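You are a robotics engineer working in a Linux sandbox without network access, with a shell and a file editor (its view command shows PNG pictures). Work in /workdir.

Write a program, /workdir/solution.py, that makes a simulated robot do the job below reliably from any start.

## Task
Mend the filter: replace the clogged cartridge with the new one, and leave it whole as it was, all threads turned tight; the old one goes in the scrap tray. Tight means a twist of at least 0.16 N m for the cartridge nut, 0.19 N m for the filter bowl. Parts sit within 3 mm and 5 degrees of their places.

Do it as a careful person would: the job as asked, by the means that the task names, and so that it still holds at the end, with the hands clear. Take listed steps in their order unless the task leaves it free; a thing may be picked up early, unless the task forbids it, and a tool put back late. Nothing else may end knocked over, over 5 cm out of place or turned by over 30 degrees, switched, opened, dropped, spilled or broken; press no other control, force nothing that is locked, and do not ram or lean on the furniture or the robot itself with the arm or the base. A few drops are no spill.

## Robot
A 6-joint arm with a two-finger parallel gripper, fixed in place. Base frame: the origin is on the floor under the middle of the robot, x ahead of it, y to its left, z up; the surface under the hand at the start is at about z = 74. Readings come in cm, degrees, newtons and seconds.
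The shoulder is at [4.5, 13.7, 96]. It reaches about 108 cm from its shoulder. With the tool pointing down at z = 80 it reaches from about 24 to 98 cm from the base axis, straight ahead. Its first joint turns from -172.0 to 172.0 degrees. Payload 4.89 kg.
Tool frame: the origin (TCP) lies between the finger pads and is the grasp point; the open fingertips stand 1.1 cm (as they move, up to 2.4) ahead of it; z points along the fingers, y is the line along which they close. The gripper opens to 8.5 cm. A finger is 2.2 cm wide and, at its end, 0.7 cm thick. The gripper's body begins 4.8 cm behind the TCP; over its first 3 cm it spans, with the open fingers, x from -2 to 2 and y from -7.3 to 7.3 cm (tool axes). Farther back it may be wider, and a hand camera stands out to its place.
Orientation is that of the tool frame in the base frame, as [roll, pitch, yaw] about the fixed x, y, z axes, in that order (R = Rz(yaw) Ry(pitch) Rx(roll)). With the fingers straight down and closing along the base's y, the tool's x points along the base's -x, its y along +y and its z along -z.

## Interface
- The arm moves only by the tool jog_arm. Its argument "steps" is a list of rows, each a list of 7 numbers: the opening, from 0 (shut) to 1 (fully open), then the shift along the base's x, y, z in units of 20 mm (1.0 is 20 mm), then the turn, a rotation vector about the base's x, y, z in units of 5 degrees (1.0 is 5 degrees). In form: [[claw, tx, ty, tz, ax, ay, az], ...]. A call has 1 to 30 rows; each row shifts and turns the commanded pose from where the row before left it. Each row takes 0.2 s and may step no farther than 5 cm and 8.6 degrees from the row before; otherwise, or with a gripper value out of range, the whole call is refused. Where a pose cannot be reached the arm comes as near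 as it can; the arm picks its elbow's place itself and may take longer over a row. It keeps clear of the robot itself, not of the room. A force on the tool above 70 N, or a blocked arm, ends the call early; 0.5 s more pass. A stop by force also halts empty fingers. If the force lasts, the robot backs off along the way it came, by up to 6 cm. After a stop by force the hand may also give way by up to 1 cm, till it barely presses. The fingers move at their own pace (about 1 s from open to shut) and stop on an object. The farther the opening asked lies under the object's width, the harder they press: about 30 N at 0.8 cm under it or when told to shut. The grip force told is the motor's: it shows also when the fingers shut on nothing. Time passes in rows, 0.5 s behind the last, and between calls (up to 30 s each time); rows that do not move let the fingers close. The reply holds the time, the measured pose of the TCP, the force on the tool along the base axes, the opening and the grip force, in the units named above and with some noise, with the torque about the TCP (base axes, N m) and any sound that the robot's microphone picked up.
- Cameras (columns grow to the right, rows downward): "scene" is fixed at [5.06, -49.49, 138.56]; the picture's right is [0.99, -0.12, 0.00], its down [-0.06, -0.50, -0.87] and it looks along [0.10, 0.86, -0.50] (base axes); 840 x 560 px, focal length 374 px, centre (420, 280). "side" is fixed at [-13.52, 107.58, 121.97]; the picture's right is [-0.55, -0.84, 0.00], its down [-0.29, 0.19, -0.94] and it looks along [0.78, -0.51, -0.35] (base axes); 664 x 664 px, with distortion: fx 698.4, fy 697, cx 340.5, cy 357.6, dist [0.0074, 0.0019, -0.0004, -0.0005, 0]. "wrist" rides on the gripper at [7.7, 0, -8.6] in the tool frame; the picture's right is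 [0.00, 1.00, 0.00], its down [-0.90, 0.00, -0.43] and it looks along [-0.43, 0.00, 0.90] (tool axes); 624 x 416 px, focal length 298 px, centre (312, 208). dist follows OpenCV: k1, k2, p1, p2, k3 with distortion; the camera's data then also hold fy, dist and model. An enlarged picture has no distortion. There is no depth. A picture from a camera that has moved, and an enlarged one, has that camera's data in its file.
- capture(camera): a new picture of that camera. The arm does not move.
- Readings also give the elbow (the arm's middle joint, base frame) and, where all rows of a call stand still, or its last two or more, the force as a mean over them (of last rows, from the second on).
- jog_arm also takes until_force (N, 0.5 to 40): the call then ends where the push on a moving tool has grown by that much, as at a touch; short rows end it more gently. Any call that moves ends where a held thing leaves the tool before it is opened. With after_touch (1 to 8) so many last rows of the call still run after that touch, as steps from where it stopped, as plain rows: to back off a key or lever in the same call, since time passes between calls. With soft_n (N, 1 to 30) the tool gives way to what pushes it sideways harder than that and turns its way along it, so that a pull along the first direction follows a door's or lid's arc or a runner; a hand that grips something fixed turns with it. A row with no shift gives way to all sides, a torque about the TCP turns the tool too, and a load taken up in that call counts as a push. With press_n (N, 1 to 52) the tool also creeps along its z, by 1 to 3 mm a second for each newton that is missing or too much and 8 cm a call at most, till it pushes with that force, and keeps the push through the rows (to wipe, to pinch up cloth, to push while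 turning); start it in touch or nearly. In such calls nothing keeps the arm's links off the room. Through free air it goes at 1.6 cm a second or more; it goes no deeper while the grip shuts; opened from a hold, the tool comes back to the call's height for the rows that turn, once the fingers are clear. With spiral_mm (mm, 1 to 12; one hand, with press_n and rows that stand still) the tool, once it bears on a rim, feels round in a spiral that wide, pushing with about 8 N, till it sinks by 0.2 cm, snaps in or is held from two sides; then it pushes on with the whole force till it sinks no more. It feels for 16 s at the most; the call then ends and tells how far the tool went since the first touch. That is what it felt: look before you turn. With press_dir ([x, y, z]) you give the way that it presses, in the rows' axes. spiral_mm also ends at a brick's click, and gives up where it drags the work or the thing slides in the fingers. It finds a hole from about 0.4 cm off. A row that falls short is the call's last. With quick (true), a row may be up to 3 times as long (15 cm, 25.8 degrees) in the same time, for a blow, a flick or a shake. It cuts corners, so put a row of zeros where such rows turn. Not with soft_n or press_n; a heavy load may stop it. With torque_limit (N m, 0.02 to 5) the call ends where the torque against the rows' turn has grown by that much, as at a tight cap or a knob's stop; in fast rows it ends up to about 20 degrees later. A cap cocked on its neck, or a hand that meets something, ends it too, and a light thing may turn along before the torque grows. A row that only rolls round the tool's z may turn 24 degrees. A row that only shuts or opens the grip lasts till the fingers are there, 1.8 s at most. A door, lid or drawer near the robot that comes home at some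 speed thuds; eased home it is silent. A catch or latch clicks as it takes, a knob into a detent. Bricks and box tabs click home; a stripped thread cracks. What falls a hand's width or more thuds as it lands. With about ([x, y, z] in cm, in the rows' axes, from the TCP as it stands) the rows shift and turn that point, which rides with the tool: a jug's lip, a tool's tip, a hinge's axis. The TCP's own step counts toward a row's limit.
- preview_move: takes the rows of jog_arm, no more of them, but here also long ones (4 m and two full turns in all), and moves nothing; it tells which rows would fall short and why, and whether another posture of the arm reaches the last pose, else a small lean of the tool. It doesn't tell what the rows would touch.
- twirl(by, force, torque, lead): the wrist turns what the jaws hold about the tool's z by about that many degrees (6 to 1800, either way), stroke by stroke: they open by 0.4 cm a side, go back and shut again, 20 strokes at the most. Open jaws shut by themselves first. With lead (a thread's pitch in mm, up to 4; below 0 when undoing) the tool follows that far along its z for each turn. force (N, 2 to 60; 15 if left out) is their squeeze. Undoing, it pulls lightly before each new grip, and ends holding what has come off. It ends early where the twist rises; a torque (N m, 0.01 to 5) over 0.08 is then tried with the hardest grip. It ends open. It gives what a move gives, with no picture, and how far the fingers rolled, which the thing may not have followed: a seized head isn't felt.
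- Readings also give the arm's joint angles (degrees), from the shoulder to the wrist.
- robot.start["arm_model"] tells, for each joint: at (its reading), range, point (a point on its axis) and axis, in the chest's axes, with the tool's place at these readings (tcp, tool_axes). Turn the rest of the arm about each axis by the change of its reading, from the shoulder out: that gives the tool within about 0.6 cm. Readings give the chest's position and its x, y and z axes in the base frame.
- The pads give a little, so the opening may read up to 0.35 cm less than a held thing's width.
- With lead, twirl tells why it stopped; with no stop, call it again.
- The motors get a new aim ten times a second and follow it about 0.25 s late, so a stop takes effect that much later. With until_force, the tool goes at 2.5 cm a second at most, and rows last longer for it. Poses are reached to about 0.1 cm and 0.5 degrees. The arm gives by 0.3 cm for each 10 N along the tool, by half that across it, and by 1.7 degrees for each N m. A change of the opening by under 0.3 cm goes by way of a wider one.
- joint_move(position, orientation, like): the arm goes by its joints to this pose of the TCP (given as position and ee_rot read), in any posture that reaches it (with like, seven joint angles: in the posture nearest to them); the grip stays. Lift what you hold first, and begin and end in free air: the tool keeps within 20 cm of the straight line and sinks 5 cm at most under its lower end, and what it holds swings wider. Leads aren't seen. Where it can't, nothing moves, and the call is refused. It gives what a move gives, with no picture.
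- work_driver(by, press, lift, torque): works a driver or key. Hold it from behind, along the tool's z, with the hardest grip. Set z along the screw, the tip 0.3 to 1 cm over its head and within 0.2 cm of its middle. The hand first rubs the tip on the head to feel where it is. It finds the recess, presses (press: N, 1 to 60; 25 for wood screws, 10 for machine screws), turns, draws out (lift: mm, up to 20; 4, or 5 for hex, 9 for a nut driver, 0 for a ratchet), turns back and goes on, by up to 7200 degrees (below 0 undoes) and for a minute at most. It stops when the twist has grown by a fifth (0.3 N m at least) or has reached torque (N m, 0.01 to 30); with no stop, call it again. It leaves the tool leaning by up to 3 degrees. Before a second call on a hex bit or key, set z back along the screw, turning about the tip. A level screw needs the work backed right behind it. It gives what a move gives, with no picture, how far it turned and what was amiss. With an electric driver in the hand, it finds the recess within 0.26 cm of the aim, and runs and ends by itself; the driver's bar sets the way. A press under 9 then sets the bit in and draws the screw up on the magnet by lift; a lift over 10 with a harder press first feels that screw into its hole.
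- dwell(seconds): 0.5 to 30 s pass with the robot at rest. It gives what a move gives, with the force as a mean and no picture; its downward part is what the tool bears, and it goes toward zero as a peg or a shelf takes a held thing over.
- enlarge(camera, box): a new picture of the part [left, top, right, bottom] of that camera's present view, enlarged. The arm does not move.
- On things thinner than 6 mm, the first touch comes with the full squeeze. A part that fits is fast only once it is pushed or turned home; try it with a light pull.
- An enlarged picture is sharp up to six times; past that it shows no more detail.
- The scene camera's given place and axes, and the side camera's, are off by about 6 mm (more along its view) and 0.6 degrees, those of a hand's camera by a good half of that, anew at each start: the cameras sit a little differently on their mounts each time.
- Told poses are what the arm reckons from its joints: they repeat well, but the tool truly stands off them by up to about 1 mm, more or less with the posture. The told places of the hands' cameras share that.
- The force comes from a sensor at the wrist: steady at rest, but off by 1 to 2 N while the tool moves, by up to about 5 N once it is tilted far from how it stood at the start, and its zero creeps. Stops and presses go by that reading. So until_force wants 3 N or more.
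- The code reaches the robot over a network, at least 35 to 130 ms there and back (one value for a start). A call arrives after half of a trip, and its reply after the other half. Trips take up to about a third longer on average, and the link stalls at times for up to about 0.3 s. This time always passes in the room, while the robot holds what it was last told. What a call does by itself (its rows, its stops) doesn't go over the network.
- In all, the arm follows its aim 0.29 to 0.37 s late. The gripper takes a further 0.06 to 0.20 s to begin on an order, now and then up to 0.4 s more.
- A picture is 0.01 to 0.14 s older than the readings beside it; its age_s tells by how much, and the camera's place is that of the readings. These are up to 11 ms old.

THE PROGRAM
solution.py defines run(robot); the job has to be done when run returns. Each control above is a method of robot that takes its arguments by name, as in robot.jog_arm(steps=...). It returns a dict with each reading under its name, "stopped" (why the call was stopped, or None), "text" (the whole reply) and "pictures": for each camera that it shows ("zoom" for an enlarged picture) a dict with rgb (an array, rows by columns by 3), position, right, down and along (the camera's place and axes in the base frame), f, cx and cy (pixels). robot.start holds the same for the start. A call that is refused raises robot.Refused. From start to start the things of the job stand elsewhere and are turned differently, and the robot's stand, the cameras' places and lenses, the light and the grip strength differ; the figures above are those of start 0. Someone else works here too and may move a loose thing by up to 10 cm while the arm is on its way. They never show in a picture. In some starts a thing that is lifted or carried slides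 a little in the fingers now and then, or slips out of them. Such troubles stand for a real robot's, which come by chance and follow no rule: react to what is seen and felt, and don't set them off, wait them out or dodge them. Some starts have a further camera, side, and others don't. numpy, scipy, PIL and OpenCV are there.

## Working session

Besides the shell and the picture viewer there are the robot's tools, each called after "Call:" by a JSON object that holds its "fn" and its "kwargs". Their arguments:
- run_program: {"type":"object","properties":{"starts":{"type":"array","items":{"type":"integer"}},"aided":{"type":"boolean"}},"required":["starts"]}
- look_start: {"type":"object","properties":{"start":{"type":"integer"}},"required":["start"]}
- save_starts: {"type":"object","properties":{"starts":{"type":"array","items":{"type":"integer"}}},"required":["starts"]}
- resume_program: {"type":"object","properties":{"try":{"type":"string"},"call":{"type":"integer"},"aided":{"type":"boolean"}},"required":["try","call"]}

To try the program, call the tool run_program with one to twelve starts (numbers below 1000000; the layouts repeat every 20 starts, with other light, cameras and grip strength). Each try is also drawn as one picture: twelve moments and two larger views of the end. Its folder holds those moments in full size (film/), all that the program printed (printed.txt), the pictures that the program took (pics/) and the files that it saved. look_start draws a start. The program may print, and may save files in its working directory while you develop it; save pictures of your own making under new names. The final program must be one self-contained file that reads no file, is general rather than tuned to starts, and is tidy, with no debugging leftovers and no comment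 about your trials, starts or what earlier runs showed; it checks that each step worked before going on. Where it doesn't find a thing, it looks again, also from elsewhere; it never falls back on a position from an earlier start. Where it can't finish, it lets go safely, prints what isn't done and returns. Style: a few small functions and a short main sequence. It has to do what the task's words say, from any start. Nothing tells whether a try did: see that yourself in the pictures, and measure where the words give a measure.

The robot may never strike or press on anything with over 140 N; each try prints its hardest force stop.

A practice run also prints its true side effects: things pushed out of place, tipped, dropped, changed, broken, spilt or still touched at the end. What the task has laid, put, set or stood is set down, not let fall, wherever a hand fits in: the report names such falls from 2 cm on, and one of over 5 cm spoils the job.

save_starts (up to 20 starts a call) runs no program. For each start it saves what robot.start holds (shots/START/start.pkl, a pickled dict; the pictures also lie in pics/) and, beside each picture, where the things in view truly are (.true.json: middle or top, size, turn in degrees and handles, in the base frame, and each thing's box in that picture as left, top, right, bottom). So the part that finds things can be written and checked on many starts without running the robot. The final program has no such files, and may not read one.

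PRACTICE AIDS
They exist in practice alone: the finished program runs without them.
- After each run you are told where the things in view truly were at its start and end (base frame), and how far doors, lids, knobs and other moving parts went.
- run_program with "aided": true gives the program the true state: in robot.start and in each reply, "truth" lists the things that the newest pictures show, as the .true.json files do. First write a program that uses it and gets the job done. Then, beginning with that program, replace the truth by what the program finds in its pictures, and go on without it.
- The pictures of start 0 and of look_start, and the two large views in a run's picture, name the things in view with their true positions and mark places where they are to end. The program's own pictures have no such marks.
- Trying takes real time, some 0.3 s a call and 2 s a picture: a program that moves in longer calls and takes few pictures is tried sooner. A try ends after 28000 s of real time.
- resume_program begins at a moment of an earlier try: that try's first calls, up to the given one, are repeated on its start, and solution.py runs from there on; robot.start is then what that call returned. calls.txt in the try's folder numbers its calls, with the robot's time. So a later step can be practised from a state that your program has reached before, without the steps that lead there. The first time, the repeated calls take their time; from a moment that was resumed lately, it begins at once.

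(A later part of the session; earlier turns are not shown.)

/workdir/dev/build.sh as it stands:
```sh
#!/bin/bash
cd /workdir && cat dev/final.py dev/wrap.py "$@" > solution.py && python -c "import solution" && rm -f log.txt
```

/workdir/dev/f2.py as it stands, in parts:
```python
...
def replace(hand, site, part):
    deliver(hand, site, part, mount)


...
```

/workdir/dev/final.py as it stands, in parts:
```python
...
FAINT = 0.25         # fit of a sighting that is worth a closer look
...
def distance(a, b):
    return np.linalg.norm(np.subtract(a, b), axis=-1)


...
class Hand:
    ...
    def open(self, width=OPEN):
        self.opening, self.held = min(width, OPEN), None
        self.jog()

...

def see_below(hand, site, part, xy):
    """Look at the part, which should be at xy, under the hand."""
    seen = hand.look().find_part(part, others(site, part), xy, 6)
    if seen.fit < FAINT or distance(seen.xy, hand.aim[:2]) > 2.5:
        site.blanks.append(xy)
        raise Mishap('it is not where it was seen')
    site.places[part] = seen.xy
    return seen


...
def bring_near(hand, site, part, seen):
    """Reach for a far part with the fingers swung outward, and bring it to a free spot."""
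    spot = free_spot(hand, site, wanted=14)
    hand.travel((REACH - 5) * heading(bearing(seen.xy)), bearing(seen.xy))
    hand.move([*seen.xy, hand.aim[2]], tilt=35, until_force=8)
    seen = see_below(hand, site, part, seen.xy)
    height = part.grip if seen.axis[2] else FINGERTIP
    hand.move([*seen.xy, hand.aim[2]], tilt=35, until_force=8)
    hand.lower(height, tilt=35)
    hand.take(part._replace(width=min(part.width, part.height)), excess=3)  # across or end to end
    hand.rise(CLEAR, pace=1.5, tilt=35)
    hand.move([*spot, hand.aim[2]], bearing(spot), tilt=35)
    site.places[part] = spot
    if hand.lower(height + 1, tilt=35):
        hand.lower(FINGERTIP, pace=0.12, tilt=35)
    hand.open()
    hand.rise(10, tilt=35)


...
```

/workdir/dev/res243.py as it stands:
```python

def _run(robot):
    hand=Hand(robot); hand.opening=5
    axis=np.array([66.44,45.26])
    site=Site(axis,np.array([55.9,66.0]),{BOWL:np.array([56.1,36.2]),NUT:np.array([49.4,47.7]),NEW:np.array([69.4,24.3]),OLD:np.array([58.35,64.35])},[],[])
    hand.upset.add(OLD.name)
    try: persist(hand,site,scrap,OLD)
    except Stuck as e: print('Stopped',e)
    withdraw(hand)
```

Call:
{"fn": "run_program", "kwargs": {"starts": [243,245,246,247,249,250,252,253,254,255,256,257], "aided": true}}

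```text
start 243: the program ran to its end; ended at 211 s after 94 calls; force stops 0; side effects: none; picture: runs/043_start243/film.png
truly, at the start (base frame, cm): new cartridge middle [69.4, 24.3, 76.7], turned -125.0 degrees; cartridge nut middle [66.5, 45.3, 83.8], turned -45.0 degrees; filter bowl middle [66.5, 45.3, 81.8], turned -45.0 degrees; clogged cartridge middle [66.5, 45.3, 80.1], turned -45.0 degrees; scrap top [55.9, 65.8, 74.4], turned -42.0 degrees
truly, at the end (base frame, cm): new cartridge middle [54.1, 32.4, 76.7], turned -75.0 degrees; cartridge nut middle [66.5, 45.3, 83.8], turned -45.0 degrees; filter bowl middle [66.5, 45.3, 81.8], turned -45.0 degrees; clogged cartridge middle [66.5, 45.3, 80.1], turned -45.0 degrees; scrap top [55.9, 65.8, 74.4], turned -42.0 degrees
new cartridge: it was out of reach

start 245: the program ran to its end; ended at 221 s after 101 calls; force stops 0; side effects: none; picture: runs/043_start245/film.png
truly, at the start (base frame, cm): new cartridge middle [71.3, 35.8, 76.7], turned 94.0 degrees; cartridge nut middle [77.1, 41.7, 83.8], turned -45.0 degrees; filter bowl middle [77.1, 41.7, 81.8], turned -45.0 degrees; clogged cartridge middle [77.1, 41.7, 80.1], turned -45.0 degrees; scrap top [66.5, 62.2, 74.4], turned -42.0 degrees
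truly, at the end (base frame, cm): new cartridge middle [71.9, 26.1, 76.7], turned 67.0 degrees; cartridge nut middle [77.1, 41.7, 83.8], turned -45.0 degrees; filter bowl middle [77.1, 41.7, 81.8], turned -45.0 degrees; clogged cartridge middle [77.1, 41.7, 80.1], turned -45.0 degrees; scrap top [66.5, 62.2, 74.4], turned -42.0 degrees
new cartridge: the hand had no room to turn

start 246: the program ran to its end; ended at 226 s after 101 calls; force stops 0; side effects: none; picture: runs/043_start246/film.png
truly, at the start (base frame, cm): new cartridge middle [78.2, 31.6, 76.7], turned 150.0 degrees; cartridge nut middle [70.0, 48.8, 83.8], turned -45.0 degrees; filter bowl middle [70.0, 48.8, 81.8], turned -45.0 degrees; clogged cartridge middle [70.0, 48.8, 80.1], turned -45.0 degrees; scrap top [59.4, 69.3, 74.4], turned -42.0 degrees
truly, at the end (base frame, cm): new cartridge middle [58.0, 35.2, 76.7], turned 107.0 degrees; cartridge nut middle [70.0, 48.8, 83.8], turned -45.0 degrees; filter bowl middle [70.0, 48.8, 81.8], turned -45.0 degrees; clogged cartridge middle [70.0, 48.8, 80.1], turned -45.0 degrees; scrap top [59.4, 69.3, 74.4], turned -42.0 degrees
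new cartridge: it is not where it was seen
new cartridge: it was out of reach

start 247: the program ran to its end; ended at 219 s after 96 calls; force stops 0; side effects: none; picture: runs/043_start247/film.png
truly, at the start (base frame, cm): new cartridge middle [75.4, 30.4, 76.7], turned 71.0 degrees; cartridge nut middle [62.9, 41.7, 83.8], turned -45.0 degrees; filter bowl middle [62.9, 41.7, 81.8], turned -45.0 degrees; clogged cartridge middle [62.9, 41.7, 80.1], turned -45.0 degrees; scrap top [52.3, 62.2, 74.4], turned -42.0 degrees
truly, at the end (base frame, cm): new cartridge middle [49.7, 30.1, 76.7], turned 114.0 degrees; cartridge nut middle [62.9, 41.7, 83.8], turned -45.0 degrees; filter bowl middle [62.9, 41.7, 81.8], turned -45.0 degrees; clogged cartridge middle [62.9, 41.7, 80.1], turned -45.0 degrees; scrap top [52.3, 62.2, 74.4], turned -42.0 degrees
new cartridge: it was out of reach

start 249: the program ran to its end; ended at 312 s after 143 calls; force stops 0; side effects: none; picture: runs/043_start249/film.png
truly, at the start (base frame, cm): new cartridge middle [51.1, 36.7, 76.7], turned 43.0 degrees; cartridge nut middle [59.4, 45.3, 83.8], turned -45.0 degrees; filter bowl middle [59.4, 45.3, 81.8], turned -45.0 degrees; clogged cartridge middle [59.4, 45.3, 80.1], turned -45.0 degrees; scrap top [48.8, 65.8, 74.4], turned -42.0 degrees
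truly, at the end (base frame, cm): new cartridge middle [51.1, 36.7, 76.7], turned 43.0 degrees; cartridge nut middle [59.4, 45.3, 83.8], turned -45.0 degrees; filter bowl middle [38.2, 46.1, 78.4], turned 50.0 degrees; clogged cartridge middle [59.4, 45.3, 80.1], turned -45.0 degrees; scrap top [48.8, 65.8, 74.4], turned -42.0 degrees
filter bowl: it was out of reach

start 250: the program ran to its end; ended at 212 s after 94 calls; force stops 0; side effects: none; picture: runs/043_start250/film.png
truly, at the start (base frame, cm): new cartridge middle [48.7, 31.0, 76.7], turned 91.0 degrees; cartridge nut middle [55.9, 41.7, 83.8], turned -45.0 degrees; filter bowl middle [55.9, 41.7, 81.8], turned -45.0 degrees; clogged cartridge middle [55.9, 41.7, 80.1], turned -45.0 degrees; scrap top [45.3, 62.2, 74.4], turned -42.0 degrees; scrap tray middle [45.3, 62.2, 75.7], turned -42.0 degrees
truly, at the end (base frame, cm): new cartridge middle [43.3, 29.2, 76.7], turned 130.0 degrees; cartridge nut middle [55.9, 41.7, 83.8], turned -45.0 degrees; filter bowl middle [55.9, 41.7, 81.8], turned -45.0 degrees; clogged cartridge middle [55.9, 41.7, 80.1], turned -45.0 degrees; scrap top [45.3, 62.2, 74.4], turned -42.0 degrees
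new cartridge: it was out of reach

start 252: the program ran to its end; ended at 317 s after 144 calls; force stops 0; side effects: none; picture: runs/043_start252/film.png
truly, at the start (base frame, cm): new cartridge middle [55.5, 34.4, 76.7], turned -179.0 degrees; cartridge nut middle [70.0, 34.6, 83.8], turned -45.0 degrees; filter bowl middle [70.0, 34.6, 81.8], turned -45.0 degrees; clogged cartridge middle [70.0, 34.6, 80.1], turned -45.0 degrees; scrap top [59.4, 55.2, 74.4], turned -42.0 degrees
truly, at the end (base frame, cm): new cartridge middle [55.5, 34.4, 76.7], turned -179.0 degrees; cartridge nut middle [70.0, 34.6, 83.8], turned -45.0 degrees; filter bowl middle [60.2, 18.3, 78.4], turned 29.0 degrees; clogged cartridge middle [70.0, 34.6, 80.1], turned -45.0 degrees; scrap top [59.4, 55.2, 74.4], turned -42.0 degrees
filter bowl: it was out of reach

start 253: the program crashed; ended at 141 s after 63 calls; force stops 0; side effects: none; picture: runs/043_start253/film.png
truly, at the start (base frame, cm): new cartridge middle [62.2, 56.2, 76.7], turned -36.0 degrees; cartridge nut middle [55.9, 48.8, 83.8], turned -45.0 degrees; filter bowl middle [55.9, 48.8, 81.8], turned -45.0 degrees; clogged cartridge middle [55.9, 48.8, 80.1], turned -45.0 degrees; scrap top [45.3, 69.3, 74.4], turned -42.0 degrees
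truly, at the end (base frame, cm): new cartridge middle [48.6, 89.5, 75.6], turned -77.0 degrees; cartridge nut middle [55.9, 48.8, 83.8], turned -45.0 degrees; filter bowl middle [55.9, 48.8, 81.8], turned -45.0 degrees; clogged cartridge middle [55.9, 48.8, 80.1], turned -45.0 degrees; scrap top [45.3, 69.3, 74.4], turned -42.0 degrees; scrap tray middle [45.3, 69.3, 75.7], turned -42.0 degrees; leaflet middle [71.8, 83.3, 87.3], turned -47.0 degrees
Traceback (most recent call last):
  File "solution.py", line 808, in run
    try: _run(spy)
         ~~~~^^^^^
  File "solution.py", line 823, in _run
    hand.open(); hand.move(tilt=35); hand.lower(part.grip,tilt=35); hand.take(part); hand.move([*to,hand.aim[2]+0.5],tilt=35,until_force=8); hand.lower(FINGERTIP,pace=0.12,tilt=35); hand.open(); hand.rise(10,tilt=35)
                                                                    ~~~~~~~~~^^^^^^
  File "solution.py", line 333, in take
    raise Mishap('the fingers did not close on it')
<run_path>.Mishap: the fingers did not close on it

start 254: the program ran to its end; ended at 209 s after 94 calls; force stops 0; side effects: none; picture: runs/043_start254/film.png
truly, at the start (base frame, cm): new cartridge middle [82.9, 26.2, 76.7], turned -5.0 degrees; cartridge nut middle [70.0, 41.7, 83.8], turned -45.0 degrees; filter bowl middle [70.0, 41.7, 81.8], turned -45.0 degrees; clogged cartridge middle [70.0, 41.7, 80.1], turned -45.0 degrees; scrap top [59.4, 62.2, 74.4], turned -42.0 degrees
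truly, at the end (base frame, cm): new cartridge middle [57.2, 29.9, 76.7], turned 41.0 degrees; cartridge nut middle [70.0, 41.7, 83.8], turned -45.0 degrees; filter bowl middle [70.0, 41.7, 81.8], turned -45.0 degrees; clogged cartridge middle [70.0, 41.7, 80.1], turned -45.0 degrees; scrap top [59.4, 62.2, 74.4], turned -42.0 degrees
new cartridge: it was out of reach

start 255: the program crashed; ended at 96 s after 49 calls; force stops 0; side effects: none; picture: runs/043_start255/film.png
truly, at the start (base frame, cm): new cartridge middle [66.0, 26.4, 76.7], turned 81.0 degrees; cartridge nut middle [55.9, 48.8, 83.8], turned -45.0 degrees; filter bowl middle [55.9, 48.8, 81.8], turned -45.0 degrees; clogged cartridge middle [55.9, 48.8, 80.1], turned -45.0 degrees; scrap top [45.3, 69.3, 74.4], turned -42.0 degrees
truly, at the end (base frame, cm): new cartridge middle [72.7, 33.3, 76.7], turned 130.0 degrees; cartridge nut middle [55.9, 48.8, 83.8], turned -45.0 degrees; filter bowl middle [55.9, 48.8, 81.8], turned -45.0 degrees; clogged cartridge middle [55.9, 48.8, 80.1], turned -45.0 degrees; scrap top [45.3, 69.3, 74.4], turned -42.0 degrees
Traceback (most recent call last):
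  File "solution.py", line 808, in run
    try: _run(spy)
         ~~~~^^^^^
  File "solution.py", line 821, in _run
    persist(hand,site,pick_up,part); set_down(hand,site,part,80*heading(way))
                                     ~~~~~~~~^^^^^^^^^^^^^^^^^^^^^^^^^^^^^^^^
  File "solution.py", line 652, in set_down
    if hand.lower(floor + part.grip + 2):
       ~~~~~~~~~~^^^^^^^^^^^^^^^^^^^^^^^
  File "solution.py", line 302, in lower
    return self.rise(height - self.height, pace=pace, until_force=5, **options)
           ~~~~~~~~~^^^^^^^^^^^^^^^^^^^^^^^^^^^^^^^^^^^^^^^^^^^^^^^^^^^^^^^^^^^
  File "solution.py", line 298, in rise
    return self.move(self.aim + by * UP, **options)
           ~~~~~~~~~^^^^^^^^^^^^^^^^^^^^^^^^^^^^^^^
  File "solution.py", line 286, in move
    stopped = self.jog(shift / count, turns[first:first + 30], **options)
  File "solution.py", line 272, in jog
    raise Slip('it slipped out of the fingers')
<run_path>.Slip: it slipped out of the fingers

start 256: the program ran to its end; ended at 215 s after 94 calls; force stops 0; side effects: none; picture: runs/043_start256/film.png
truly, at the start (base frame, cm): new cartridge middle [55.9, 30.1, 76.7], turned -74.0 degrees; cartridge nut middle [55.9, 41.7, 83.8], turned -45.0 degrees; filter bowl middle [55.9, 41.7, 81.8], turned -45.0 degrees; clogged cartridge middle [55.9, 41.7, 80.1], turned -45.0 degrees; scrap top [45.3, 62.2, 74.4], turned -42.0 degrees
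truly, at the end (base frame, cm): new cartridge middle [43.9, 28.6, 76.7], turned -82.0 degrees; cartridge nut middle [55.9, 41.7, 83.8], turned -45.0 degrees; filter bowl middle [55.9, 41.7, 81.8], turned -45.0 degrees; clogged cartridge middle [55.9, 41.7, 80.1], turned -45.0 degrees; scrap top [45.3, 62.2, 74.4], turned -42.0 degrees
new cartridge: it was out of reach

start 257: the program ran to its end; ended at 443 s after 224 calls; force stops 0; side effects: none; picture: runs/043_start257/film.png
truly, at the start (base frame, cm): new cartridge middle [53.9, 35.6, 76.7], turned 38.0 degrees; cartridge nut middle [66.5, 45.3, 83.8], turned -45.0 degrees; filter bowl middle [66.5, 45.3, 81.8], turned -45.0 degrees; clogged cartridge middle [66.5, 45.3, 80.1], turned -45.0 degrees; scrap top [55.9, 65.8, 74.4], turned -42.0 degrees
truly, at the end (base frame, cm): new cartridge middle [53.9, 35.6, 76.7], turned 38.0 degrees; cartridge nut middle [62.5, 21.6, 74.9], turned -119.0 degrees; filter bowl middle [49.7, 47.9, 78.4], turned 15.0 degrees; clogged cartridge middle [66.5, 45.3, 80.1], turned -45.0 degrees; scrap top [55.9, 65.8, 74.4], turned -42.0 degrees
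cartridge nut: it was out of reach
```

```bash
cd /workdir && for s in 243 246 247 249 250 252 254 256 257; do echo -n "$s: "; grep -A1 "look<see_below<bring_near" runs/043_start$s/log.txt | grep "=" | tr '\n' ' '; grep -h "HOOK holding" runs/043_start$s/log.txt | cut -c1-45; done; dev/build.sh dev/res243.py
```

```text
243:    = find_part [0.89, [102.61, 20.88], [0.0, 0.0, 1.0]] cpu0.4 HOOK holding Part(name='new cartridge', pale=
246:    = find_part [0.89, [93.89, 38.57], [0.0, 0.0, 1.0]] cpu0.4 HOOK holding Part(name='new cartridge', pale=
247:    = find_part [0.77, [96.9, 38.65], [0.0, 0.0, 1.0]] cpu0.4 HOOK holding Part(name='new cartridge', pale=
249:    = find_part [0.74, [98.72, 25.01], [0.0, 0.0, 1.0]] cpu0.3 HOOK holding Part(name='filter bowl', pale=Tr
250:    = find_part [0.73, [96.66, 29.38], [0.0, 0.0, 1.0]] cpu0.4 HOOK holding Part(name='new cartridge', pale=
252:    = find_part [0.78, [100.98, 5.13], [0.0, 0.0, 1.0]] cpu0.3 HOOK holding Part(name='filter bowl', pale=Tr
254:    = find_part [0.92, [96.07, 30.41], [0.0, 0.0, 1.0]] cpu0.4 HOOK holding Part(name='new cartridge', pale=
256:    = find_part [0.89, [95.02, 25.58], [0.0, 0.0, 1.0]] cpu0.4 HOOK holding Part(name='new cartridge', pale=
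257:    = find_part [0.94, [101.91, 19.35], [0.0, 0.0, 1.0]] cpu0.3 HOOK holding Part(name='cartridge nut', pale=
```

Call:
{"fn": "resume_program", "kwargs": {"try": "040_start243", "call": 171, "aided": true}}

```text
start 243: the program ran to its end; ended at 1219 s after 370 calls; force stops 0; side effects: none; picture: runs/044_start243/film.png
truly, at the start (base frame, cm): new cartridge middle [69.4, 24.3, 76.7], turned -125.0 degrees; cartridge nut middle [66.5, 45.3, 83.8], turned -45.0 degrees; filter bowl middle [66.5, 45.3, 81.8], turned -45.0 degrees; clogged cartridge middle [66.5, 45.3, 80.1], turned -45.0 degrees; scrap top [55.9, 65.8, 74.4], turned -42.0 degrees
truly, at the end (base frame, cm): new cartridge middle [69.4, 24.3, 76.7], turned -125.0 degrees; cartridge nut middle [49.4, 47.7, 74.9], turned -87.0 degrees; filter bowl middle [56.1, 36.2, 78.4], turned 5.0 degrees; clogged cartridge middle [64.3, 77.8, 75.7], turned 40.0 degrees; scrap top [55.9, 65.8, 74.4], turned -42.0 degrees; scrap tray middle [55.9, 65.8, 75.7], turned -42.0 degrees
clogged cartridge: it is not where it was seen
clogged cartridge: the fingers did not close on it
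clogged cartridge: it is not where it was seen
clogged cartridge: it is not where it was seen
clogged cartridge: it is not where it was seen
clogged cartridge: it is not where it was seen
clogged cartridge: it is not where it was seen
clogged cartridge: it is not where it was seen
clogged cartridge: it is not where it was seen
clogged cartridge: the fingers did not close on it
clogged cartridge: it is not where it was seen
clogged cartridge: it is not where it was seen
clogged cartridge: it is not where it was seen
clogged cartridge: the fingers did not close on it
Stopped too many mishaps with the clogged cartridge
```

```bash
cd /workdir && grep -v "look<search\|overlook<search\|find_spot\|find_box\|tray_filling" runs/044_start243/log.txt | cut -c1-150 | head -90; ls runs/044_start243 | grep "see_below.*png"
```

```text
   = find_part [0.39, [64.17, 77.75], [-0.71, 0.71, 0.0]] cpu1.1
   = find_part [0.42, [64.45, 77.92], [-0.71, 0.71, 0.0]] cpu2.0
   = find_part [0.36, [64.11, 78.75], [-0.71, 0.71, 0.0]] cpu1.9
   = find_part [0.38, [64.45, 78.28], [-0.71, 0.71, 0.0]] cpu1.4
   = find_part [0.34, [64.27, 77.77], [-0.71, 0.71, 0.0]] cpu1.3
   = find_part [0.46, [63.82, 77.95], [-0.71, 0.71, 0.0]] cpu1.2
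   = find_part [0.42, [64.15, 77.88], [-0.71, 0.71, 0.0]] cpu1.8
   = find_part [0.05, [69.71, 40.6], [0.71, 0.71, 0.0]] cpu2.3
   = find_part [0.21, [61.2, 33.44], [0.0, 0.0, 1.0]] cpu1.5
24 cloggedc travel<pick_up<fetch t367.2 p[56.2, 74.69, 92.93] r[179.6, -0.2, -179.9] F[-0.2, -0.5, 0.2] Tz-0.01 w8.48 g0 out of reach, approached as f
25 cloggedc look<see_below<pick_up PIC
   = find_part [0.42, [64.22, 78.26], [-0.71, 0.71, 0.0]] cpu0.4
PRINT clogged cartridge: it is not where it was seen
   = find_part [0.11, [65.94, 76.24], [-0.5, 0.87, 0.0]] cpu1.8
   = find_part [0.21, [64.3, 50.08], [0.71, 0.71, 0.0]] cpu1.8
   = find_part [0.21, [61.24, 88.79], [-0.5, 0.87, 0.0]] cpu1.4
   = find_part [0.38, [62.12, 48.34], [0.71, 0.71, 0.0]] cpu1.4
   = find_part [0.16, [62.15, 80.11], [-0.71, 0.71, 0.0]] cpu0.9
   = find_part [0.23, [62.12, 48.26], [0.71, 0.71, 0.0]] cpu1.7
   = find_part [0.05, [69.85, 40.99], [0.71, 0.71, 0.0]] cpu2.1
   = find_part [0.25, [61.14, 33.72], [0.0, 0.0, 1.0]] cpu1.5
   = find_part [0.26, [62.11, 48.26], [0.71, 0.71, 0.0]] cpu1.5
48 cloggedc travel<pick_up<fetch t430.3 p[62.11, 48.4, 89.9] r[-179.9, 0.1, -162.2] F[-0.8, -0.4, 0.2] Tz-0.02 w8.48 g0
49 cloggedc look<see_below<pick_up PIC
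   = find_part [0.36, [61.8, 47.77], [0.71, 0.71, 0.0]] cpu0.3
50 cloggedc travel<grip_fallen<grip_any_way t433.0 p[61.82, 47.7, 89.81] r[-179.8, 0.1, 134.7] F[-0.5, -0.1, -0.3] Tz-0.01 w8.48 g0
51 cloggedc open<grip_fallen<grip_any_way t434.1 p[61.82, 47.69, 89.81] r[-179.8, 0.1, 134.7] F[-0.14, -0.33, -0.06] Tz-0.01 w7.48 g0
52 cloggedc lower<grip_fallen<grip_any_way t440.2 p[61.88, 47.66, 76.62] r[-179.8, 0.1, 134.7] F[0.0, -0.7, 0.4] Tz-0.02 w7.48 g0
53 cloggedc open<take<grip_fallen t442.0 p[61.83, 47.74, 76.91] r[179.9, 0.0, 134.7] F[-0.69, -0.51, 3.78] Tz-0.04 w0.0 g30
54 cloggedc open<take<grip_fallen t444.3 p[61.88, 47.72, 76.88] r[-179.9, 0.0, 134.7] F[-0.56, -0.31, 0.29] Tz-0.03 w7.96 g0
PRINT clogged cartridge: the fingers did not close on it
   = find_part [0.21, [29.51, 26.24], [0.71, -0.71, -0.0]] cpu1.5
   = find_part [0.06, [66.09, 75.17], [-0.71, 0.71, 0.0]] cpu1.6
   = find_part [0.18, [61.93, 48.33], [0.71, 0.71, 0.0]] cpu2.3
   = find_part [0.37, [62.03, 48.11], [0.71, 0.71, 0.0]] cpu0.8
   = find_part [0.47, [64.42, 78.5], [-0.71, 0.71, 0.0]] cpu0.8
   = find_part [0.06, [39.92, 14.36], [0.71, -0.71, -0.0]] cpu2.1
   = find_part [0.42, [49.78, 72.2], [0.71, 0.71, 0.0]] cpu1.6
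   = find_part [0.21, [61.24, 47.16], [0.0, 0.0, 1.0]] cpu1.9
   = find_part [0.08, [32.8, 22.26], [0.71, -0.71, -0.0]] cpu1.6
81 cloggedc travel<bring_near<pick_up t507.4 p[57.98, 70.7, 90.02] r[-179.8, -0.2, -129.9] F[-0.6, 0.1, 0.6] Tz-0.03 w8.52 g0
82 cloggedc bring_near<pick_up<fetch t512.0 p[64.39, 78.46, 89.99] r[179.9, 35.0, -130.0] F[-1.4, -0.4, -1.6] Tz-0.07 w8.52 g0
83 cloggedc look<see_below<bring_near PIC
   = find_part [0.15, [64.5, 78.18], [-0.71, 0.71, 0.0]] cpu0.3
PRINT clogged cartridge: it is not where it was seen
   = find_part [0.09, [66.13, 75.41], [-0.71, 0.71, 0.0]] cpu1.6
   = find_part [0.19, [61.92, 48.51], [0.71, 0.71, 0.0]] cpu2.1
   = find_part [0.33, [61.89, 48.01], [0.71, 0.71, 0.0]] cpu0.8
   = find_part [0.2, [62.92, 80.07], [0.0, 0.0, 1.0]] cpu0.7
   = find_part [0.05, [57.14, 42.08], [0.0, 1.0, 0.0]] cpu2.0
   = find_part [0.42, [48.6, 71.06], [0.71, 0.71, 0.0]] cpu1.4
   = find_part [0.2, [61.32, 47.11], [0.0, 0.0, 1.0]] cpu1.5
   = find_part [0.12, [32.85, 22.07], [0.71, -0.71, -0.0]] cpu1.5
   = find_part [0.18, [64.77, 50.44], [0.71, 0.71, 0.0]] cpu1.5
106 cloggedc travel<pick_up<fetch t577.6 p[48.54, 71.0, 89.84] r[-179.7, 0.1, -170.2] F[-0.8, -0.7, 0.0] Tz-0.01 w8.52 g0
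107 cloggedc look<see_below<pick_up PIC
   = find_part [0.05, [48.38, 70.93], [0.71, 0.71, 0.0]] cpu0.3
PRINT clogged cartridge: it is not where it was seen
   = find_part [0.18, [62.05, 48.57], [0.71, 0.71, 0.0]] cpu1.2
   = find_part [0.32, [64.05, 77.99], [-0.5, 0.87, 0.0]] cpu0.8
   = find_part [0.52, [64.3, 78.34], [-0.5, 0.87, 0.0]] cpu0.7
   = find_part [0.05, [56.91, 41.52], [0.0, 0.0, 1.0]] cpu1.0
   = find_part [0.43, [50.41, 73.13], [0.71, 0.71, 0.0]] cpu1.4
   = find_part [0.2, [61.32, 47.05], [0.0, 0.0, 1.0]] cpu1.0
   = find_part [0.12, [32.89, 22.02], [0.71, -0.71, -0.0]] cpu0.9
   = find_part [0.21, [64.7, 50.16], [0.71, 0.71, 0.0]] cpu1.5
   = find_part [0.08, [69.62, 40.95], [0.71, 0.71, 0.0]] cpu0.9
132 cloggedc travel<bring_near<pick_up t633.9 p[58.12, 70.8, 89.9] r[-179.9, -0.2, -130.4] F[-0.1, -0.9, -0.2] Tz-0.03 w8.52 g0
133 cloggedc bring_near<pick_up<fetch t638.5 p[64.47, 78.36, 89.92] r[179.5, 35.1, -130.5] F[-1.2, -1.2, -1.9] Tz-0.02 w8.52 g0
134 cloggedc look<see_below<bring_near PIC
   = find_part [0.14, [64.51, 78.1], [-0.71, 0.71, 0.0]] cpu0.3
PRINT clogged cartridge: it is not where it was seen
   = find_part [0.37, [62.01, 48.02], [0.71, 0.71, 0.0]] cpu0.7
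   = find_part [0.18, [63.47, 81.62], [0.26, 0.97, 0.0]] cpu0.7
   = find_part [0.06, [57.01, 42.28], [0.0, 1.0, 0.0]] cpu1.1
   = find_part [0.43, [50.48, 73.18], [0.71, 0.71, 0.0]] cpu1.3
   = find_part [0.19, [61.32, 47.1], [0.0, 0.0, 1.0]] cpu0.9
   = find_part [0.08, [30.7, 24.27], [0.71, -0.71, -0.0]] cpu0.8
   = find_part [0.25, [29.59, 26.44], [0.71, -0.71, -0.0]] cpu1.4
   = find_part [0.06, [69.68, 41.02], [0.71, 0.71, 0.0]] cpu1.0
   = find_part [0.15, [62.26, 48.58], [0.5, 0.87, 0.0]] cpu1.1
157 cloggedc travel<pick_up<fetch t701.4 p[50.45, 73.17, 89.8] r[179.9, -0.1, 164.3] F[-0.4, -1.3, -0.1] Tz-0.01 w8.52 g0
158 cloggedc look<see_below<pick_up PIC
   = find_part [0.08, [51.97, 72.42], [0.71, 0.71, 0.0]] cpu0.5
PRINT clogged cartridge: it is not where it was seen
   = find_part [0.42, [64.33, 78.32], [-0.5, 0.87, 0.0]] cpu0.8
   = find_part [0.05, [56.98, 42.43], [0.0, 1.0, 0.0]] cpu1.0
   = find_part [0.4, [50.2, 72.79], [0.71, 0.71, 0.0]] cpu1.4
   = find_part [0.2, [61.3, 47.2], [0.0, 0.0, 1.0]] cpu1.0
   = find_part [0.12, [32.93, 21.99], [0.71, -0.71, -0.0]] cpu0.9
v_025_see_below_cloggedc.png
v_049_see_below_cloggedc.png
v_083_see_below_cloggedc.png
v_107_see_below_cloggedc.png
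v_134_see_below_cloggedc.png
v_158_see_below_cloggedc.png
v_185_see_below_cloggedc.png
v_209_see_below_cloggedc.png
v_233_see_below_cloggedc.png
v_257_see_below_cloggedc.png
v_291_see_below_cloggedc.png
v_315_see_below_cloggedc.png
v_339_see_below_cloggedc.png
v_363_see_below_cloggedc.png
```

```bash
cd /workdir && python - <<'EOF'
s=open('dev/final.py').read()
s=s.replace("def see_below(hand, site, part, xy):","def see_below(hand, site, part, xy, least_fit=FAINT):")
old="    if seen.fit < FAINT or distance(seen.xy, hand.aim[:2]) > 2.5:"
assert s.count(old)==1
s=s.replace(old,"    if seen.fit < least_fit or distance(seen.xy, hand.aim[:2]) > 2.5:")
old='''    seen = see_below(hand, site, part, seen.xy)
    height = part.grip'''
assert s.count(old)==1
s=s.replace(old,'''    seen = see_below(hand, site, part, seen.xy, least_fit=FAINT / 2)
    height = part.grip''')
open('dev/final.py','w').write(s)
EOF
dev/build.sh dev/res243.py
```

```text
(no output)
```

Call:
{"fn": "resume_program", "kwargs": {"try": "040_start243", "call": 171, "aided": true}}

```text
start 243: the program ran to its end; ended at 1098 s after 294 calls; force stops 0; side effects: none; picture: runs/045_start243/film.png
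truly, at the start (base frame, cm): new cartridge middle [69.4, 24.3, 76.7], turned -125.0 degrees; cartridge nut middle [66.5, 45.3, 83.8], turned -45.0 degrees; filter bowl middle [66.5, 45.3, 81.8], turned -45.0 degrees; clogged cartridge middle [66.5, 45.3, 80.1], turned -45.0 degrees; scrap top [55.9, 65.8, 74.4], turned -42.0 degrees
truly, at the end (base frame, cm): new cartridge middle [69.4, 24.3, 76.7], turned -125.0 degrees; cartridge nut middle [49.4, 47.7, 74.9], turned -87.0 degrees; filter bowl middle [56.1, 36.2, 78.4], turned 5.0 degrees; clogged cartridge middle [72.8, 5.5, 75.7], turned -179.0 degrees; scrap top [55.9, 65.8, 74.4], turned -42.0 degrees
clogged cartridge: it is not where it was seen
clogged cartridge: the fingers did not close on it
clogged cartridge: it was out of reach
clogged cartridge: it is not where it was seen
clogged cartridge: it is not where it was seen
clogged cartridge: it is not where it was seen
clogged cartridge: it is not where it was seen
clogged cartridge: it is not where it was seen
clogged cartridge: it is not where it was seen
clogged cartridge: cannot see the clogged cartridge
clogged cartridge: it is not where it was seen
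clogged cartridge: cannot see the clogged cartridge
clogged cartridge: it is not where it was seen
clogged cartridge: cannot see the clogged cartridge
Stopped too many mishaps with the clogged cartridge
```

```bash
cd /workdir && awk '/travel<bring_near/{f=1} f' runs/045_start243/log.txt | grep -v "overlook<search\|find_spot\|find_box\|tray_filling" | cut -c1-170 | head -70
```

```text
81 cloggedc travel<bring_near<pick_up t502.4 p[58.02, 70.82, 89.8] r[179.8, -0.1, -129.6] F[-0.7, -0.8, 0.3] Tz-0.02 w8.52 g0
82 cloggedc bring_near<pick_up<fetch t507.1 p[64.26, 78.43, 89.77] r[-180.0, 35.1, -129.5] F[-1.3, -0.7, -1.4] Tz-0.08 w8.52 g0
83 cloggedc look<see_below<bring_near PIC
   = find_part [0.17, [64.63, 78.14], [-0.71, 0.71, 0.0]] cpu0.4
84 cloggedc bring_near<pick_up<fetch t508.4 p[64.63, 78.07, 89.81] r[-180.0, 35.1, -129.5] F[-1.6, -0.2, -2.0] Tz-0.11 w8.52 g0
85 cloggedc lower<bring_near<pick_up t514.4 p[64.62, 78.08, 76.59] r[-179.6, 35.3, -129.5] F[-2.5, -1.6, 1.8] Tz-0.14 w8.57 g1
86 cloggedc open<take<bring_near t516.5 p[64.6, 78.09, 76.38] r[-179.8, 35.0, -129.4] F[-1.48, -0.57, 0.83] Tz-0.05 w5.56 g40
87 cloggedc bring_near<pick_up<fetch t519.0 p[64.61, 78.08, 89.8] r[-179.8, 35.0, -129.4] F[-1.4, -0.5, -2.0] Tz-0.09 w5.56 g40
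88 cloggedc bring_near<pick_up<fetch t525.6 p[71.22, 5.49, 89.79] r[179.9, 34.8, -175.7] F[-0.9, -1.0, -0.9] Tz0.01 w5.56 g41
89 cloggedc lower<bring_near<pick_up t531.3 p[71.26, 5.49, 77.34] r[179.9, 34.8, -175.6] F[-0.7, -1.1, -0.8] Tz0.05 w5.56 g40
90 cloggedc lower<bring_near<pick_up t533.8 p[71.25, 5.49, 76.41] r[-180.0, 34.8, -175.6] F[-0.7, -1.4, 0.0] Tz0.07 w5.56 g41
91 cloggedc open<bring_near<pick_up t535.2 p[71.25, 5.5, 76.28] r[-180.0, 34.8, -175.6] F[-0.76, -0.99, -0.26] Tz0.05 w8.52 g0
92 cloggedc bring_near<pick_up<fetch t536.7 p[71.24, 5.49, 86.34] r[-180.0, 34.8, -175.6] F[-0.6, -1.2, -0.2] Tz0.06 w8.52 g0
PRINT clogged cartridge: it was out of reach
95 cloggedc look<search<find_tray PIC
100 cloggedc look<search<locate PIC
   = find_part [0.75, [72.64, 5.74], [0.0, 1.0, 0.0]] cpu0.7
101 cloggedc travel<pick_up<fetch t566.3 p[72.59, 5.79, 89.97] r[-180.0, -0.3, -120.7] F[-0.2, -0.8, -0.6] Tz-0.02 w8.52 g0
102 cloggedc look<see_below<pick_up PIC
   = find_part [0.0, [71.87, 7.17], [0.0, 1.0, 0.0]] cpu0.3
PRINT clogged cartridge: it is not where it was seen
104 cloggedc look<search<find_tray PIC
108 cloggedc look<search<locate PIC
   = find_part [0.53, [72.21, 5.96], [0.26, -0.97, -0.0]] cpu1.5
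110 cloggedc look<search<locate PIC
   = find_part [0.12, [69.43, 40.96], [0.87, 0.5, 0.0]] cpu0.6
112 cloggedc look<search<locate PIC
   = find_part [0.3, [72.43, 5.63], [0.0, 1.0, 0.0]] cpu0.5
114 cloggedc look<search<locate PIC
   = find_part [0.25, [81.54, -29.54], [0.71, -0.71, -0.0]] cpu2.3
116 cloggedc look<search<locate PIC
   = find_part [0.26, [72.18, 5.82], [0.0, 1.0, 0.0]] cpu1.4
118 cloggedc look<search<locate PIC
   = find_part [0.47, [72.34, 5.93], [0.0, 1.0, 0.0]] cpu0.9
120 cloggedc look<search<locate PIC
   = find_part [0.21, [50.51, 3.92], [0.71, -0.71, -0.0]] cpu2.0
122 cloggedc look<search<locate PIC
   = find_part [0.3, [72.88, 5.75], [0.0, 0.0, 1.0]] cpu1.6
124 cloggedc look<search<locate PIC
   = find_part [0.7, [72.49, 6.07], [0.0, 1.0, 0.0]] cpu0.6
125 cloggedc travel<pick_up<fetch t631.9 p[72.42, 6.03, 89.94] r[179.8, -0.2, -120.8] F[-0.3, -0.9, -0.1] Tz-0.01 w8.52 g0
126 cloggedc look<see_below<pick_up PIC
   = find_part [0, None, None] cpu0.3
PRINT clogged cartridge: it is not where it was seen
129 cloggedc look<search<find_tray PIC
133 cloggedc look<search<locate PIC
   = find_part [0.08, [69.1, 40.62], [0.87, 0.5, 0.0]] cpu0.6
135 cloggedc look<search<locate PIC
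   = find_part [0.11, [91.58, -29.03], [0.5, 0.87, 0.0]] cpu0.4
137 cloggedc look<search<locate PIC
   = find_part [0.25, [81.42, -29.48], [0.71, -0.71, -0.0]] cpu2.3
139 cloggedc look<search<locate PIC
   = find_part [0.12, [62.93, -21.73], [0.71, 0.71, 0.0]] cpu1.4
141 cloggedc look<search<locate PIC
   = find_part [0.08, [69.76, 40.28], [0.71, 0.71, 0.0]] cpu0.8
143 cloggedc look<search<locate PIC
   = find_part [0.2, [50.49, 3.92], [0.71, -0.71, -0.0]] cpu2.0
145 cloggedc look<search<locate PIC
   = find_part [0.28, [42.09, 13.23], [0.71, -0.71, -0.0]] cpu2.9
147 cloggedc look<search<locate PIC
   = find_part [0.11, [72.49, 8.95], [0.0, 1.0, 0.0]] cpu1.0
149 cloggedc look<search<locate PIC
   = find_part [0.05, [70.59, 8.2], [0.71, -0.71, -0.0]] cpu2.4
150 cloggedc travel<pick_up<fetch t701.6 p[42.11, 13.24, 89.88] r[-180.0, -0.3, -108.3] F[-0.7, -0.6, -0.2] Tz-0.01 w8.52 g0
151 cloggedc look<see_below<pick_up PIC
   = find_part [0.0, [43.37, 12.96], [0.5, -0.87, -0.0]] cpu0.4
PRINT clogged cartridge: it is not where it was seen
153 cloggedc look<search<find_tray PIC
157 cloggedc look<search<locate PIC
   = find_part [0.26, [72.48, 5.66], [0.0, 1.0, 0.0]] cpu0.5
```

```bash
cd /workdir/runs/045_start243 && python - <<'EOF'
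import cv2,numpy as np,glob
fs=[glob.glob(f'v_{n}_*.png')[0] for n in ('100','102','110','126')]
im=[cv2.imread(f) for f in fs]
cv2.imwrite('/workdir/m.png',np.vstack([np.hstack(im[:2]),np.hstack(im[2:])]))
EOF
```

```text
(no output)
```

View /workdir/m.png

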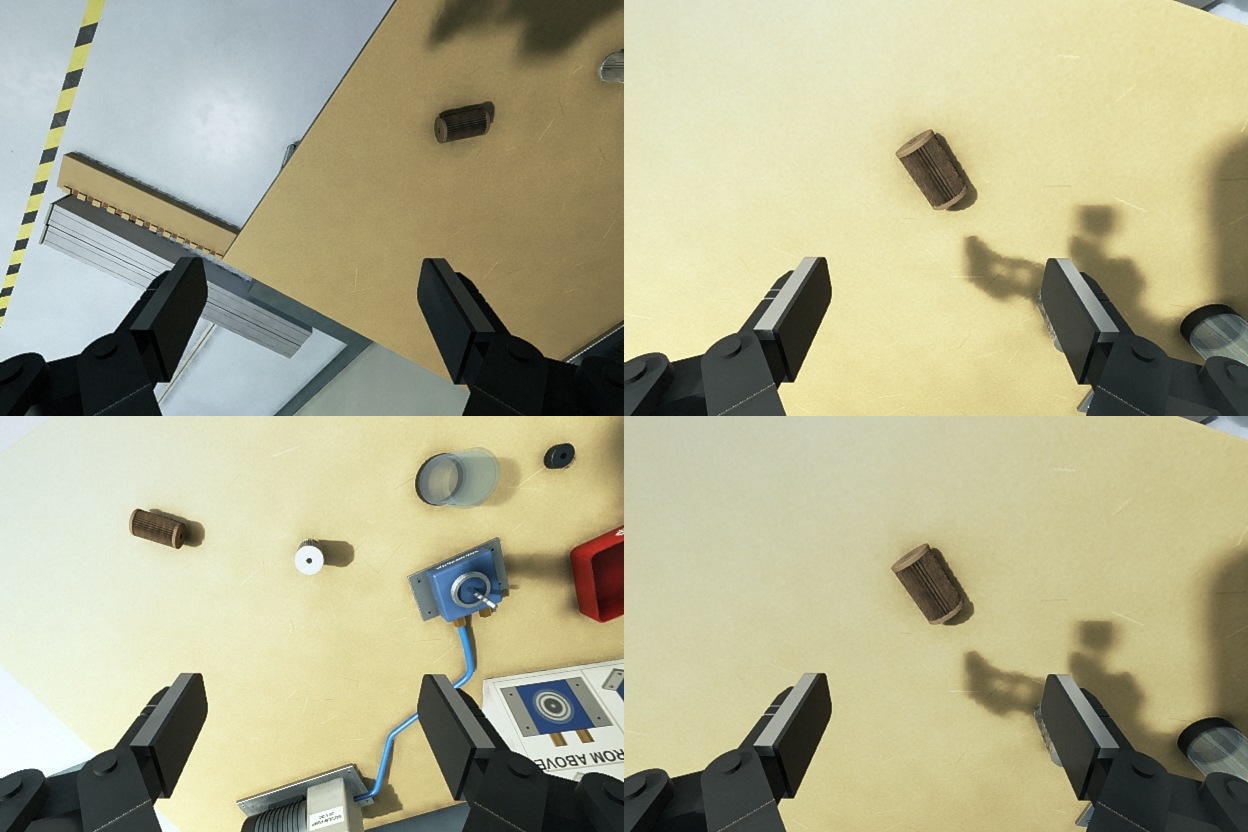

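```bash
cd /workdir && ls -t dev | head -40; cat dev/evtray.py | head -30; for f in $(ls -t dev/ev*.py | head -3); do echo "## $f"; cat $f; done; nproc
```

```text
final.py
farput.py
oldput.py
drops.py
traydrop.py
res243.py
final_v7.py
wrap.py
final_v6.py
evtray.py
final_v5.py
final_v4.py
final_v3.py
ev.pkl
ev.py
cand.py
ev_b.pkl
ev_a.pkl
crop.py
t7.py
t6.py
final_v2.py
sv.py
final_v1.py
o3.py
o2.py
o1.py
dump.pkl
fit.py
dump.py
f3.py
t5.py
px2.py
px.pkl
px.py
gather.py
t4.py
t3.py
t2.py
t1.py
import glob,json,re,cv2,numpy as np,final as F,warnings
from multiprocessing import Pool
warnings.simplefilter('ignore')
def one(run):
    out=[]; log=open(run+'/log.txt').read()
    m=re.search(r'^(\d+) cloggedc open<set_down<scrap',log,re.M); put=int(m[1]) if m else 10**9
    for f in sorted(glob.glob(run+'/v_*_cloggedc.json')):
        n=int(f.split('/')[-1].split('_')[1])
        if not re.search(rf'^{n} cloggedc look<search<find_tray',log,re.M): continue
        j=json.load(open(f)); v=F.View({**j['cam'],'rgb':cv2.imread(f[:-4]+'png')[...,::-1]})
        s=v.find_box(v.red,F.TRAY)
        if s.fit<0.25: continue
        r=min(np.linalg.norm(s.xy),86)
        if F.distance(r*F.heading(F.bearing(s.xy)),j['position'][:2])>3 or abs(F.wrap(j['ee_rot'][2]+180-F.bearing(s.xy)))>10: continue
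        T=j['truth']
        if T:
            c=T['clogged cartridge']['centre']; d=F.distance(c[:2],T['scrap tray']['centre'][:2]); lab='in' if d<6.9 and c[2]<79 else 'out'
        else:
            if 'slipped' in log and n<put: continue
            lab='in' if n>put else 'out'; d=-1
        out.append((lab,round(float(v.hidden_in_tray(s.xy)),1),run[8:],n,round(float(d),1)))
    return out
runs=[r[:-8] for r in sorted(glob.glob('../runs/02[4-9]_*/log.txt')+glob.glob('../runs/03*/log.txt'))]
res=sum(Pool(4).map(one,runs),[])
for lab in('in','out'):
    a=sorted([r for r in res if r[0]==lab],key=lambda r:r[1]); print(lab,len(a),np.percentile([r[1] for r in a],[0,5,50,95,100]))
    print(a[:8] if lab=='in' else a[-8:])
## dev/evtray.py
import glob,json,re,cv2,numpy as np,final as F,warnings
from multiprocessing import Pool
warnings.simplefilter('ignore')
def one(run):
    out=[]; log=open(run+'/log.txt').read()
    m=re.search(r'^(\d+) cloggedc open<set_down<scrap',log,re.M); put=int(m[1]) if m else 10**9
    for f in sorted(glob.glob(run+'/v_*_cloggedc.json')):
        n=int(f.split('/')[-1].split('_')[1])
        if not re.search(rf'^{n} cloggedc look<search<find_tray',log,re.M): continue
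        j=json.load(open(f)); v=F.View({**j['cam'],'rgb':cv2.imread(f[:-4]+'png')[...,::-1]})
        s=v.find_box(v.red,F.TRAY)
        if s.fit<0.25: continue
        r=min(np.linalg.norm(s.xy),86)
        if F.distance(r*F.heading(F.bearing(s.xy)),j['position'][:2])>3 or abs(F.wrap(j['ee_rot'][2]+180-F.bearing(s.xy)))>10: continue
        T=j['truth']
        if T:
            c=T['clogged cartridge']['centre']; d=F.distance(c[:2],T['scrap tray']['centre'][:2]); lab='in' if d<6.9 and c[2]<79 else 'out'
        else:
            if 'slipped' in log and n<put: continue
            lab='in' if n>put else 'out'; d=-1
        out.append((lab,round(float(v.hidden_in_tray(s.xy)),1),run[8:],n,round(float(d),1)))
    return out
runs=[r[:-8] for r in sorted(glob.glob('../runs/02[4-9]_*/log.txt')+glob.glob('../runs/03*/log.txt'))]
res=sum(Pool(4).map(one,runs),[])
for lab in('in','out'):
    a=sorted([r for r in res if r[0]==lab],key=lambda r:r[1]); print(lab,len(a),np.percentile([r[1] for r in a],[0,5,50,95,100]))
    print(a[:8] if lab=='in' else a[-8:])
## dev/ev.py
from data import *
import sys,importlib,pickle,time,re
from multiprocessing import Pool
cv2.setNumThreads(1)
m=importlib.import_module(sys.argv[1]); globals().update({k:v for k,v in vars(m).items() if not k.startswith('__')})
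P={'cnut':NUT,'cloggedc':OLD,'newc':NEW,'filterbowl':BOWL,'cartridge':NEW,'nut':NUT,'bowl':BOWL}
LAY={}
for f in sorted(glob.glob('/workdir/runs/0[12]*/v_0[0-4]*.json')):
    T=json.load(open(f))['truth']
    if 'new cartridge' in T and 'scrap' in T and f.split('/')[-2]>'016': LAY.setdefault(int(f.split('/')[-2].split('start')[1])%20,T)
def samples():
    S=[]
    for f in sorted(glob.glob('/workdir/runs/0[12]*/v_*.png')):
        if not os.path.exists(f[:-4]+'.json'): continue
        w=f[:-4].split('/')[-1].split('_'); kind='_'.join(w[2:-1])
        if w[-1] not in P or kind not in('far','hover','over','search','see_below'): continue
        j=json.load(open(f[:-4]+'.json')); part=P[w[-1]]; T=j['truth']
        if not T and part is NEW and int(w[1])<50 and kind=='search' and f.split('/')[-2]>'024':
            T=LAY[int(f.split('/')[-2].split('start')[1])%20]
        if '022_start117' in f and part is BOWL: continue
        if part.name not in T or 'scrap' not in T: continue
        t=T[part.name]; c=np.array(t['centre']); axis=np.array(T['scrap']['top'][:2])+[10.6,-20.5]
        if c[2]<73 or c[2]>79 or np.linalg.norm(c[:2]-axis)<4.5 or 12<t['tilt']<78 or 102<t['tilt']<168: continue
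        cam=j['cam']; px=proj({k:np.array(v) for k,v in cam.items()},c)
        if not(30<px[0]<594 and 25<px[1]<(240 if abs(px[0]-312)>70 else 370)): continue
        lying=abs(t['tilt']-90)<20
        tray=np.linalg.norm(c[:2]-T['scrap']['top'][:2])<6.5
        S.append(dict(f=f,part=w[-1],c=c,lying=lying,flip=t['tilt']>160,yaw=t['yaw']+90,axis=axis,tray=tray,near=cam['position'][2]<105,
            oth=[(np.array(T[p.name]['centre'][:2]),p.width/2) for p in(BOWL,NUT,OLD,NEW) if p!=part and p.name in T]))
    return S
def one(s):
    cam,j=load(s['f']); part=P[s['part']]; t0=time.process_time(); v=View(cam,0,j['w']); oth=[(s['axis'],3.5)]+s['oth']
    a=v.find_part(part,oth,s['c'][:2],6 if s['near'] else 40); cpu=time.process_time()-t0
    r=dict(s,fit=a.fit,xy=a.xy,ax=a.axis,cpu=cpu,name=part.name)
    r['err']=99 if a.xy is None else np.linalg.norm(a.xy-s['c'][:2])
    r['pose']=a.xy is not None and (bool(a.axis[2])!=s['lying']) and (not s['lying'] or abs(a.axis[:2]@heading(s['yaw']))>0.94)
    if FALSE and not s['near']:
        b=v.find_part(part,oth+[(s['c'][:2],4)],s['c'][:2],40); r['false']=b.fit; r['fxy']=b.xy
    return r
FALSE='-f' in sys.argv
if __name__=='__main__':
    S=samples(); only=[a for a in sys.argv[2:] if a[0]!='-']
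    if only: S=[s for s in S if P[s['part']].name.split()[0] in only or P[s['part']].name.split()[1] in only]
    if '-F' in sys.argv: S=[s for s in S if not s['near']]
    if '-h' in sys.argv: S=S[::2]
    R=Pool(2).map(one,S,4); pickle.dump(R,open('ev.pkl','wb'))
    print(len(R),'cpu %.2f'%np.mean([r['cpu'] for r in R]))
    keys=sorted({(r['name'],r['lying'],r['tray'],r['near']) for r in R})
    for k in keys:
        G=[r for r in R if (r['name'],r['lying'],r['tray'],r['near'])==k]
        ok=[r for r in G if r['err']<2]; 
        print(f"{k[0]:18s}{'lying' if k[1] else 'up':6s}{'tray' if k[2] else '':5s}{'near' if k[3] else 'far':5s} n{len(G):4d} lost{len(G)-len(ok):3d} pose{sum(not r['pose'] for r in ok):3d}",
          'fit',np.percentile([r['fit'] for r in ok] or [0],[0,10,50]).round(2),'err',np.percentile([r['err'] for r in ok] or [0],[50,90]).round(2),
          *(['false',np.percentile([r['false'] for r in G],[50,90,100]).round(2)] if 'false' in G[0] else []))
## dev/evalp.py
from data import *
import sys,importlib; m=importlib.import_module(sys.argv[1]); globals().update(vars(m))
LY=np.c_[heading(np.arange(0, 180, 15)), np.zeros(12)]
for tag,part in (('_cartridge',NEW),('_nut',NUT),('_bowl',BOWL)):
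  for kind in ('over','hover'):
    R=[]
    for f in files('_'+kind+tag):
        cam,j=load(f); v=View(cam,0,j['w']); t=np.array(j['truth'][part.name]['centre']); px=v.pixels(t)
        if j['truth'][part.name]['tilt']>10: continue
        pix=np.argwhere(np.ones((14,14)))*2-14+px
        up=v.match(part,v.points(pix,part.height/2),UP).max(); ly=max(v.match(part,v.points(pix,part.width/2),a).max() for a in LY)
        oth=[(np.array(j['truth'][p.name]['centre'][:2]),p.width/2+(1 if p is OLD else 0)) for p in (BOWL,NUT,OLD,NEW) if p!=part]+[(t[:2],3.5),(np.array(j['truth']['scrap']['top'][:2])+[10.6,-20.5],3.5)]
        s=v.find_part(part,oth); R.append((up,up-ly,s.fit))
        if up<0.7 or up-ly<-0.05 or s.fit>0.6: print('  ',f[14:],f'up{up:.2f} ly{ly:.2f} false{s.fit:.2f}',s.fit and v.pixels(np.r_[s.xy,76]).round())
    R=np.array(R); print('==',part.name,kind,len(R),*[f"{n}{np.percentile(R[:,i],[0,10,50,90,100]).round(2).tolist()}" for i,n in enumerate(('up','margin','false'))])
2
```

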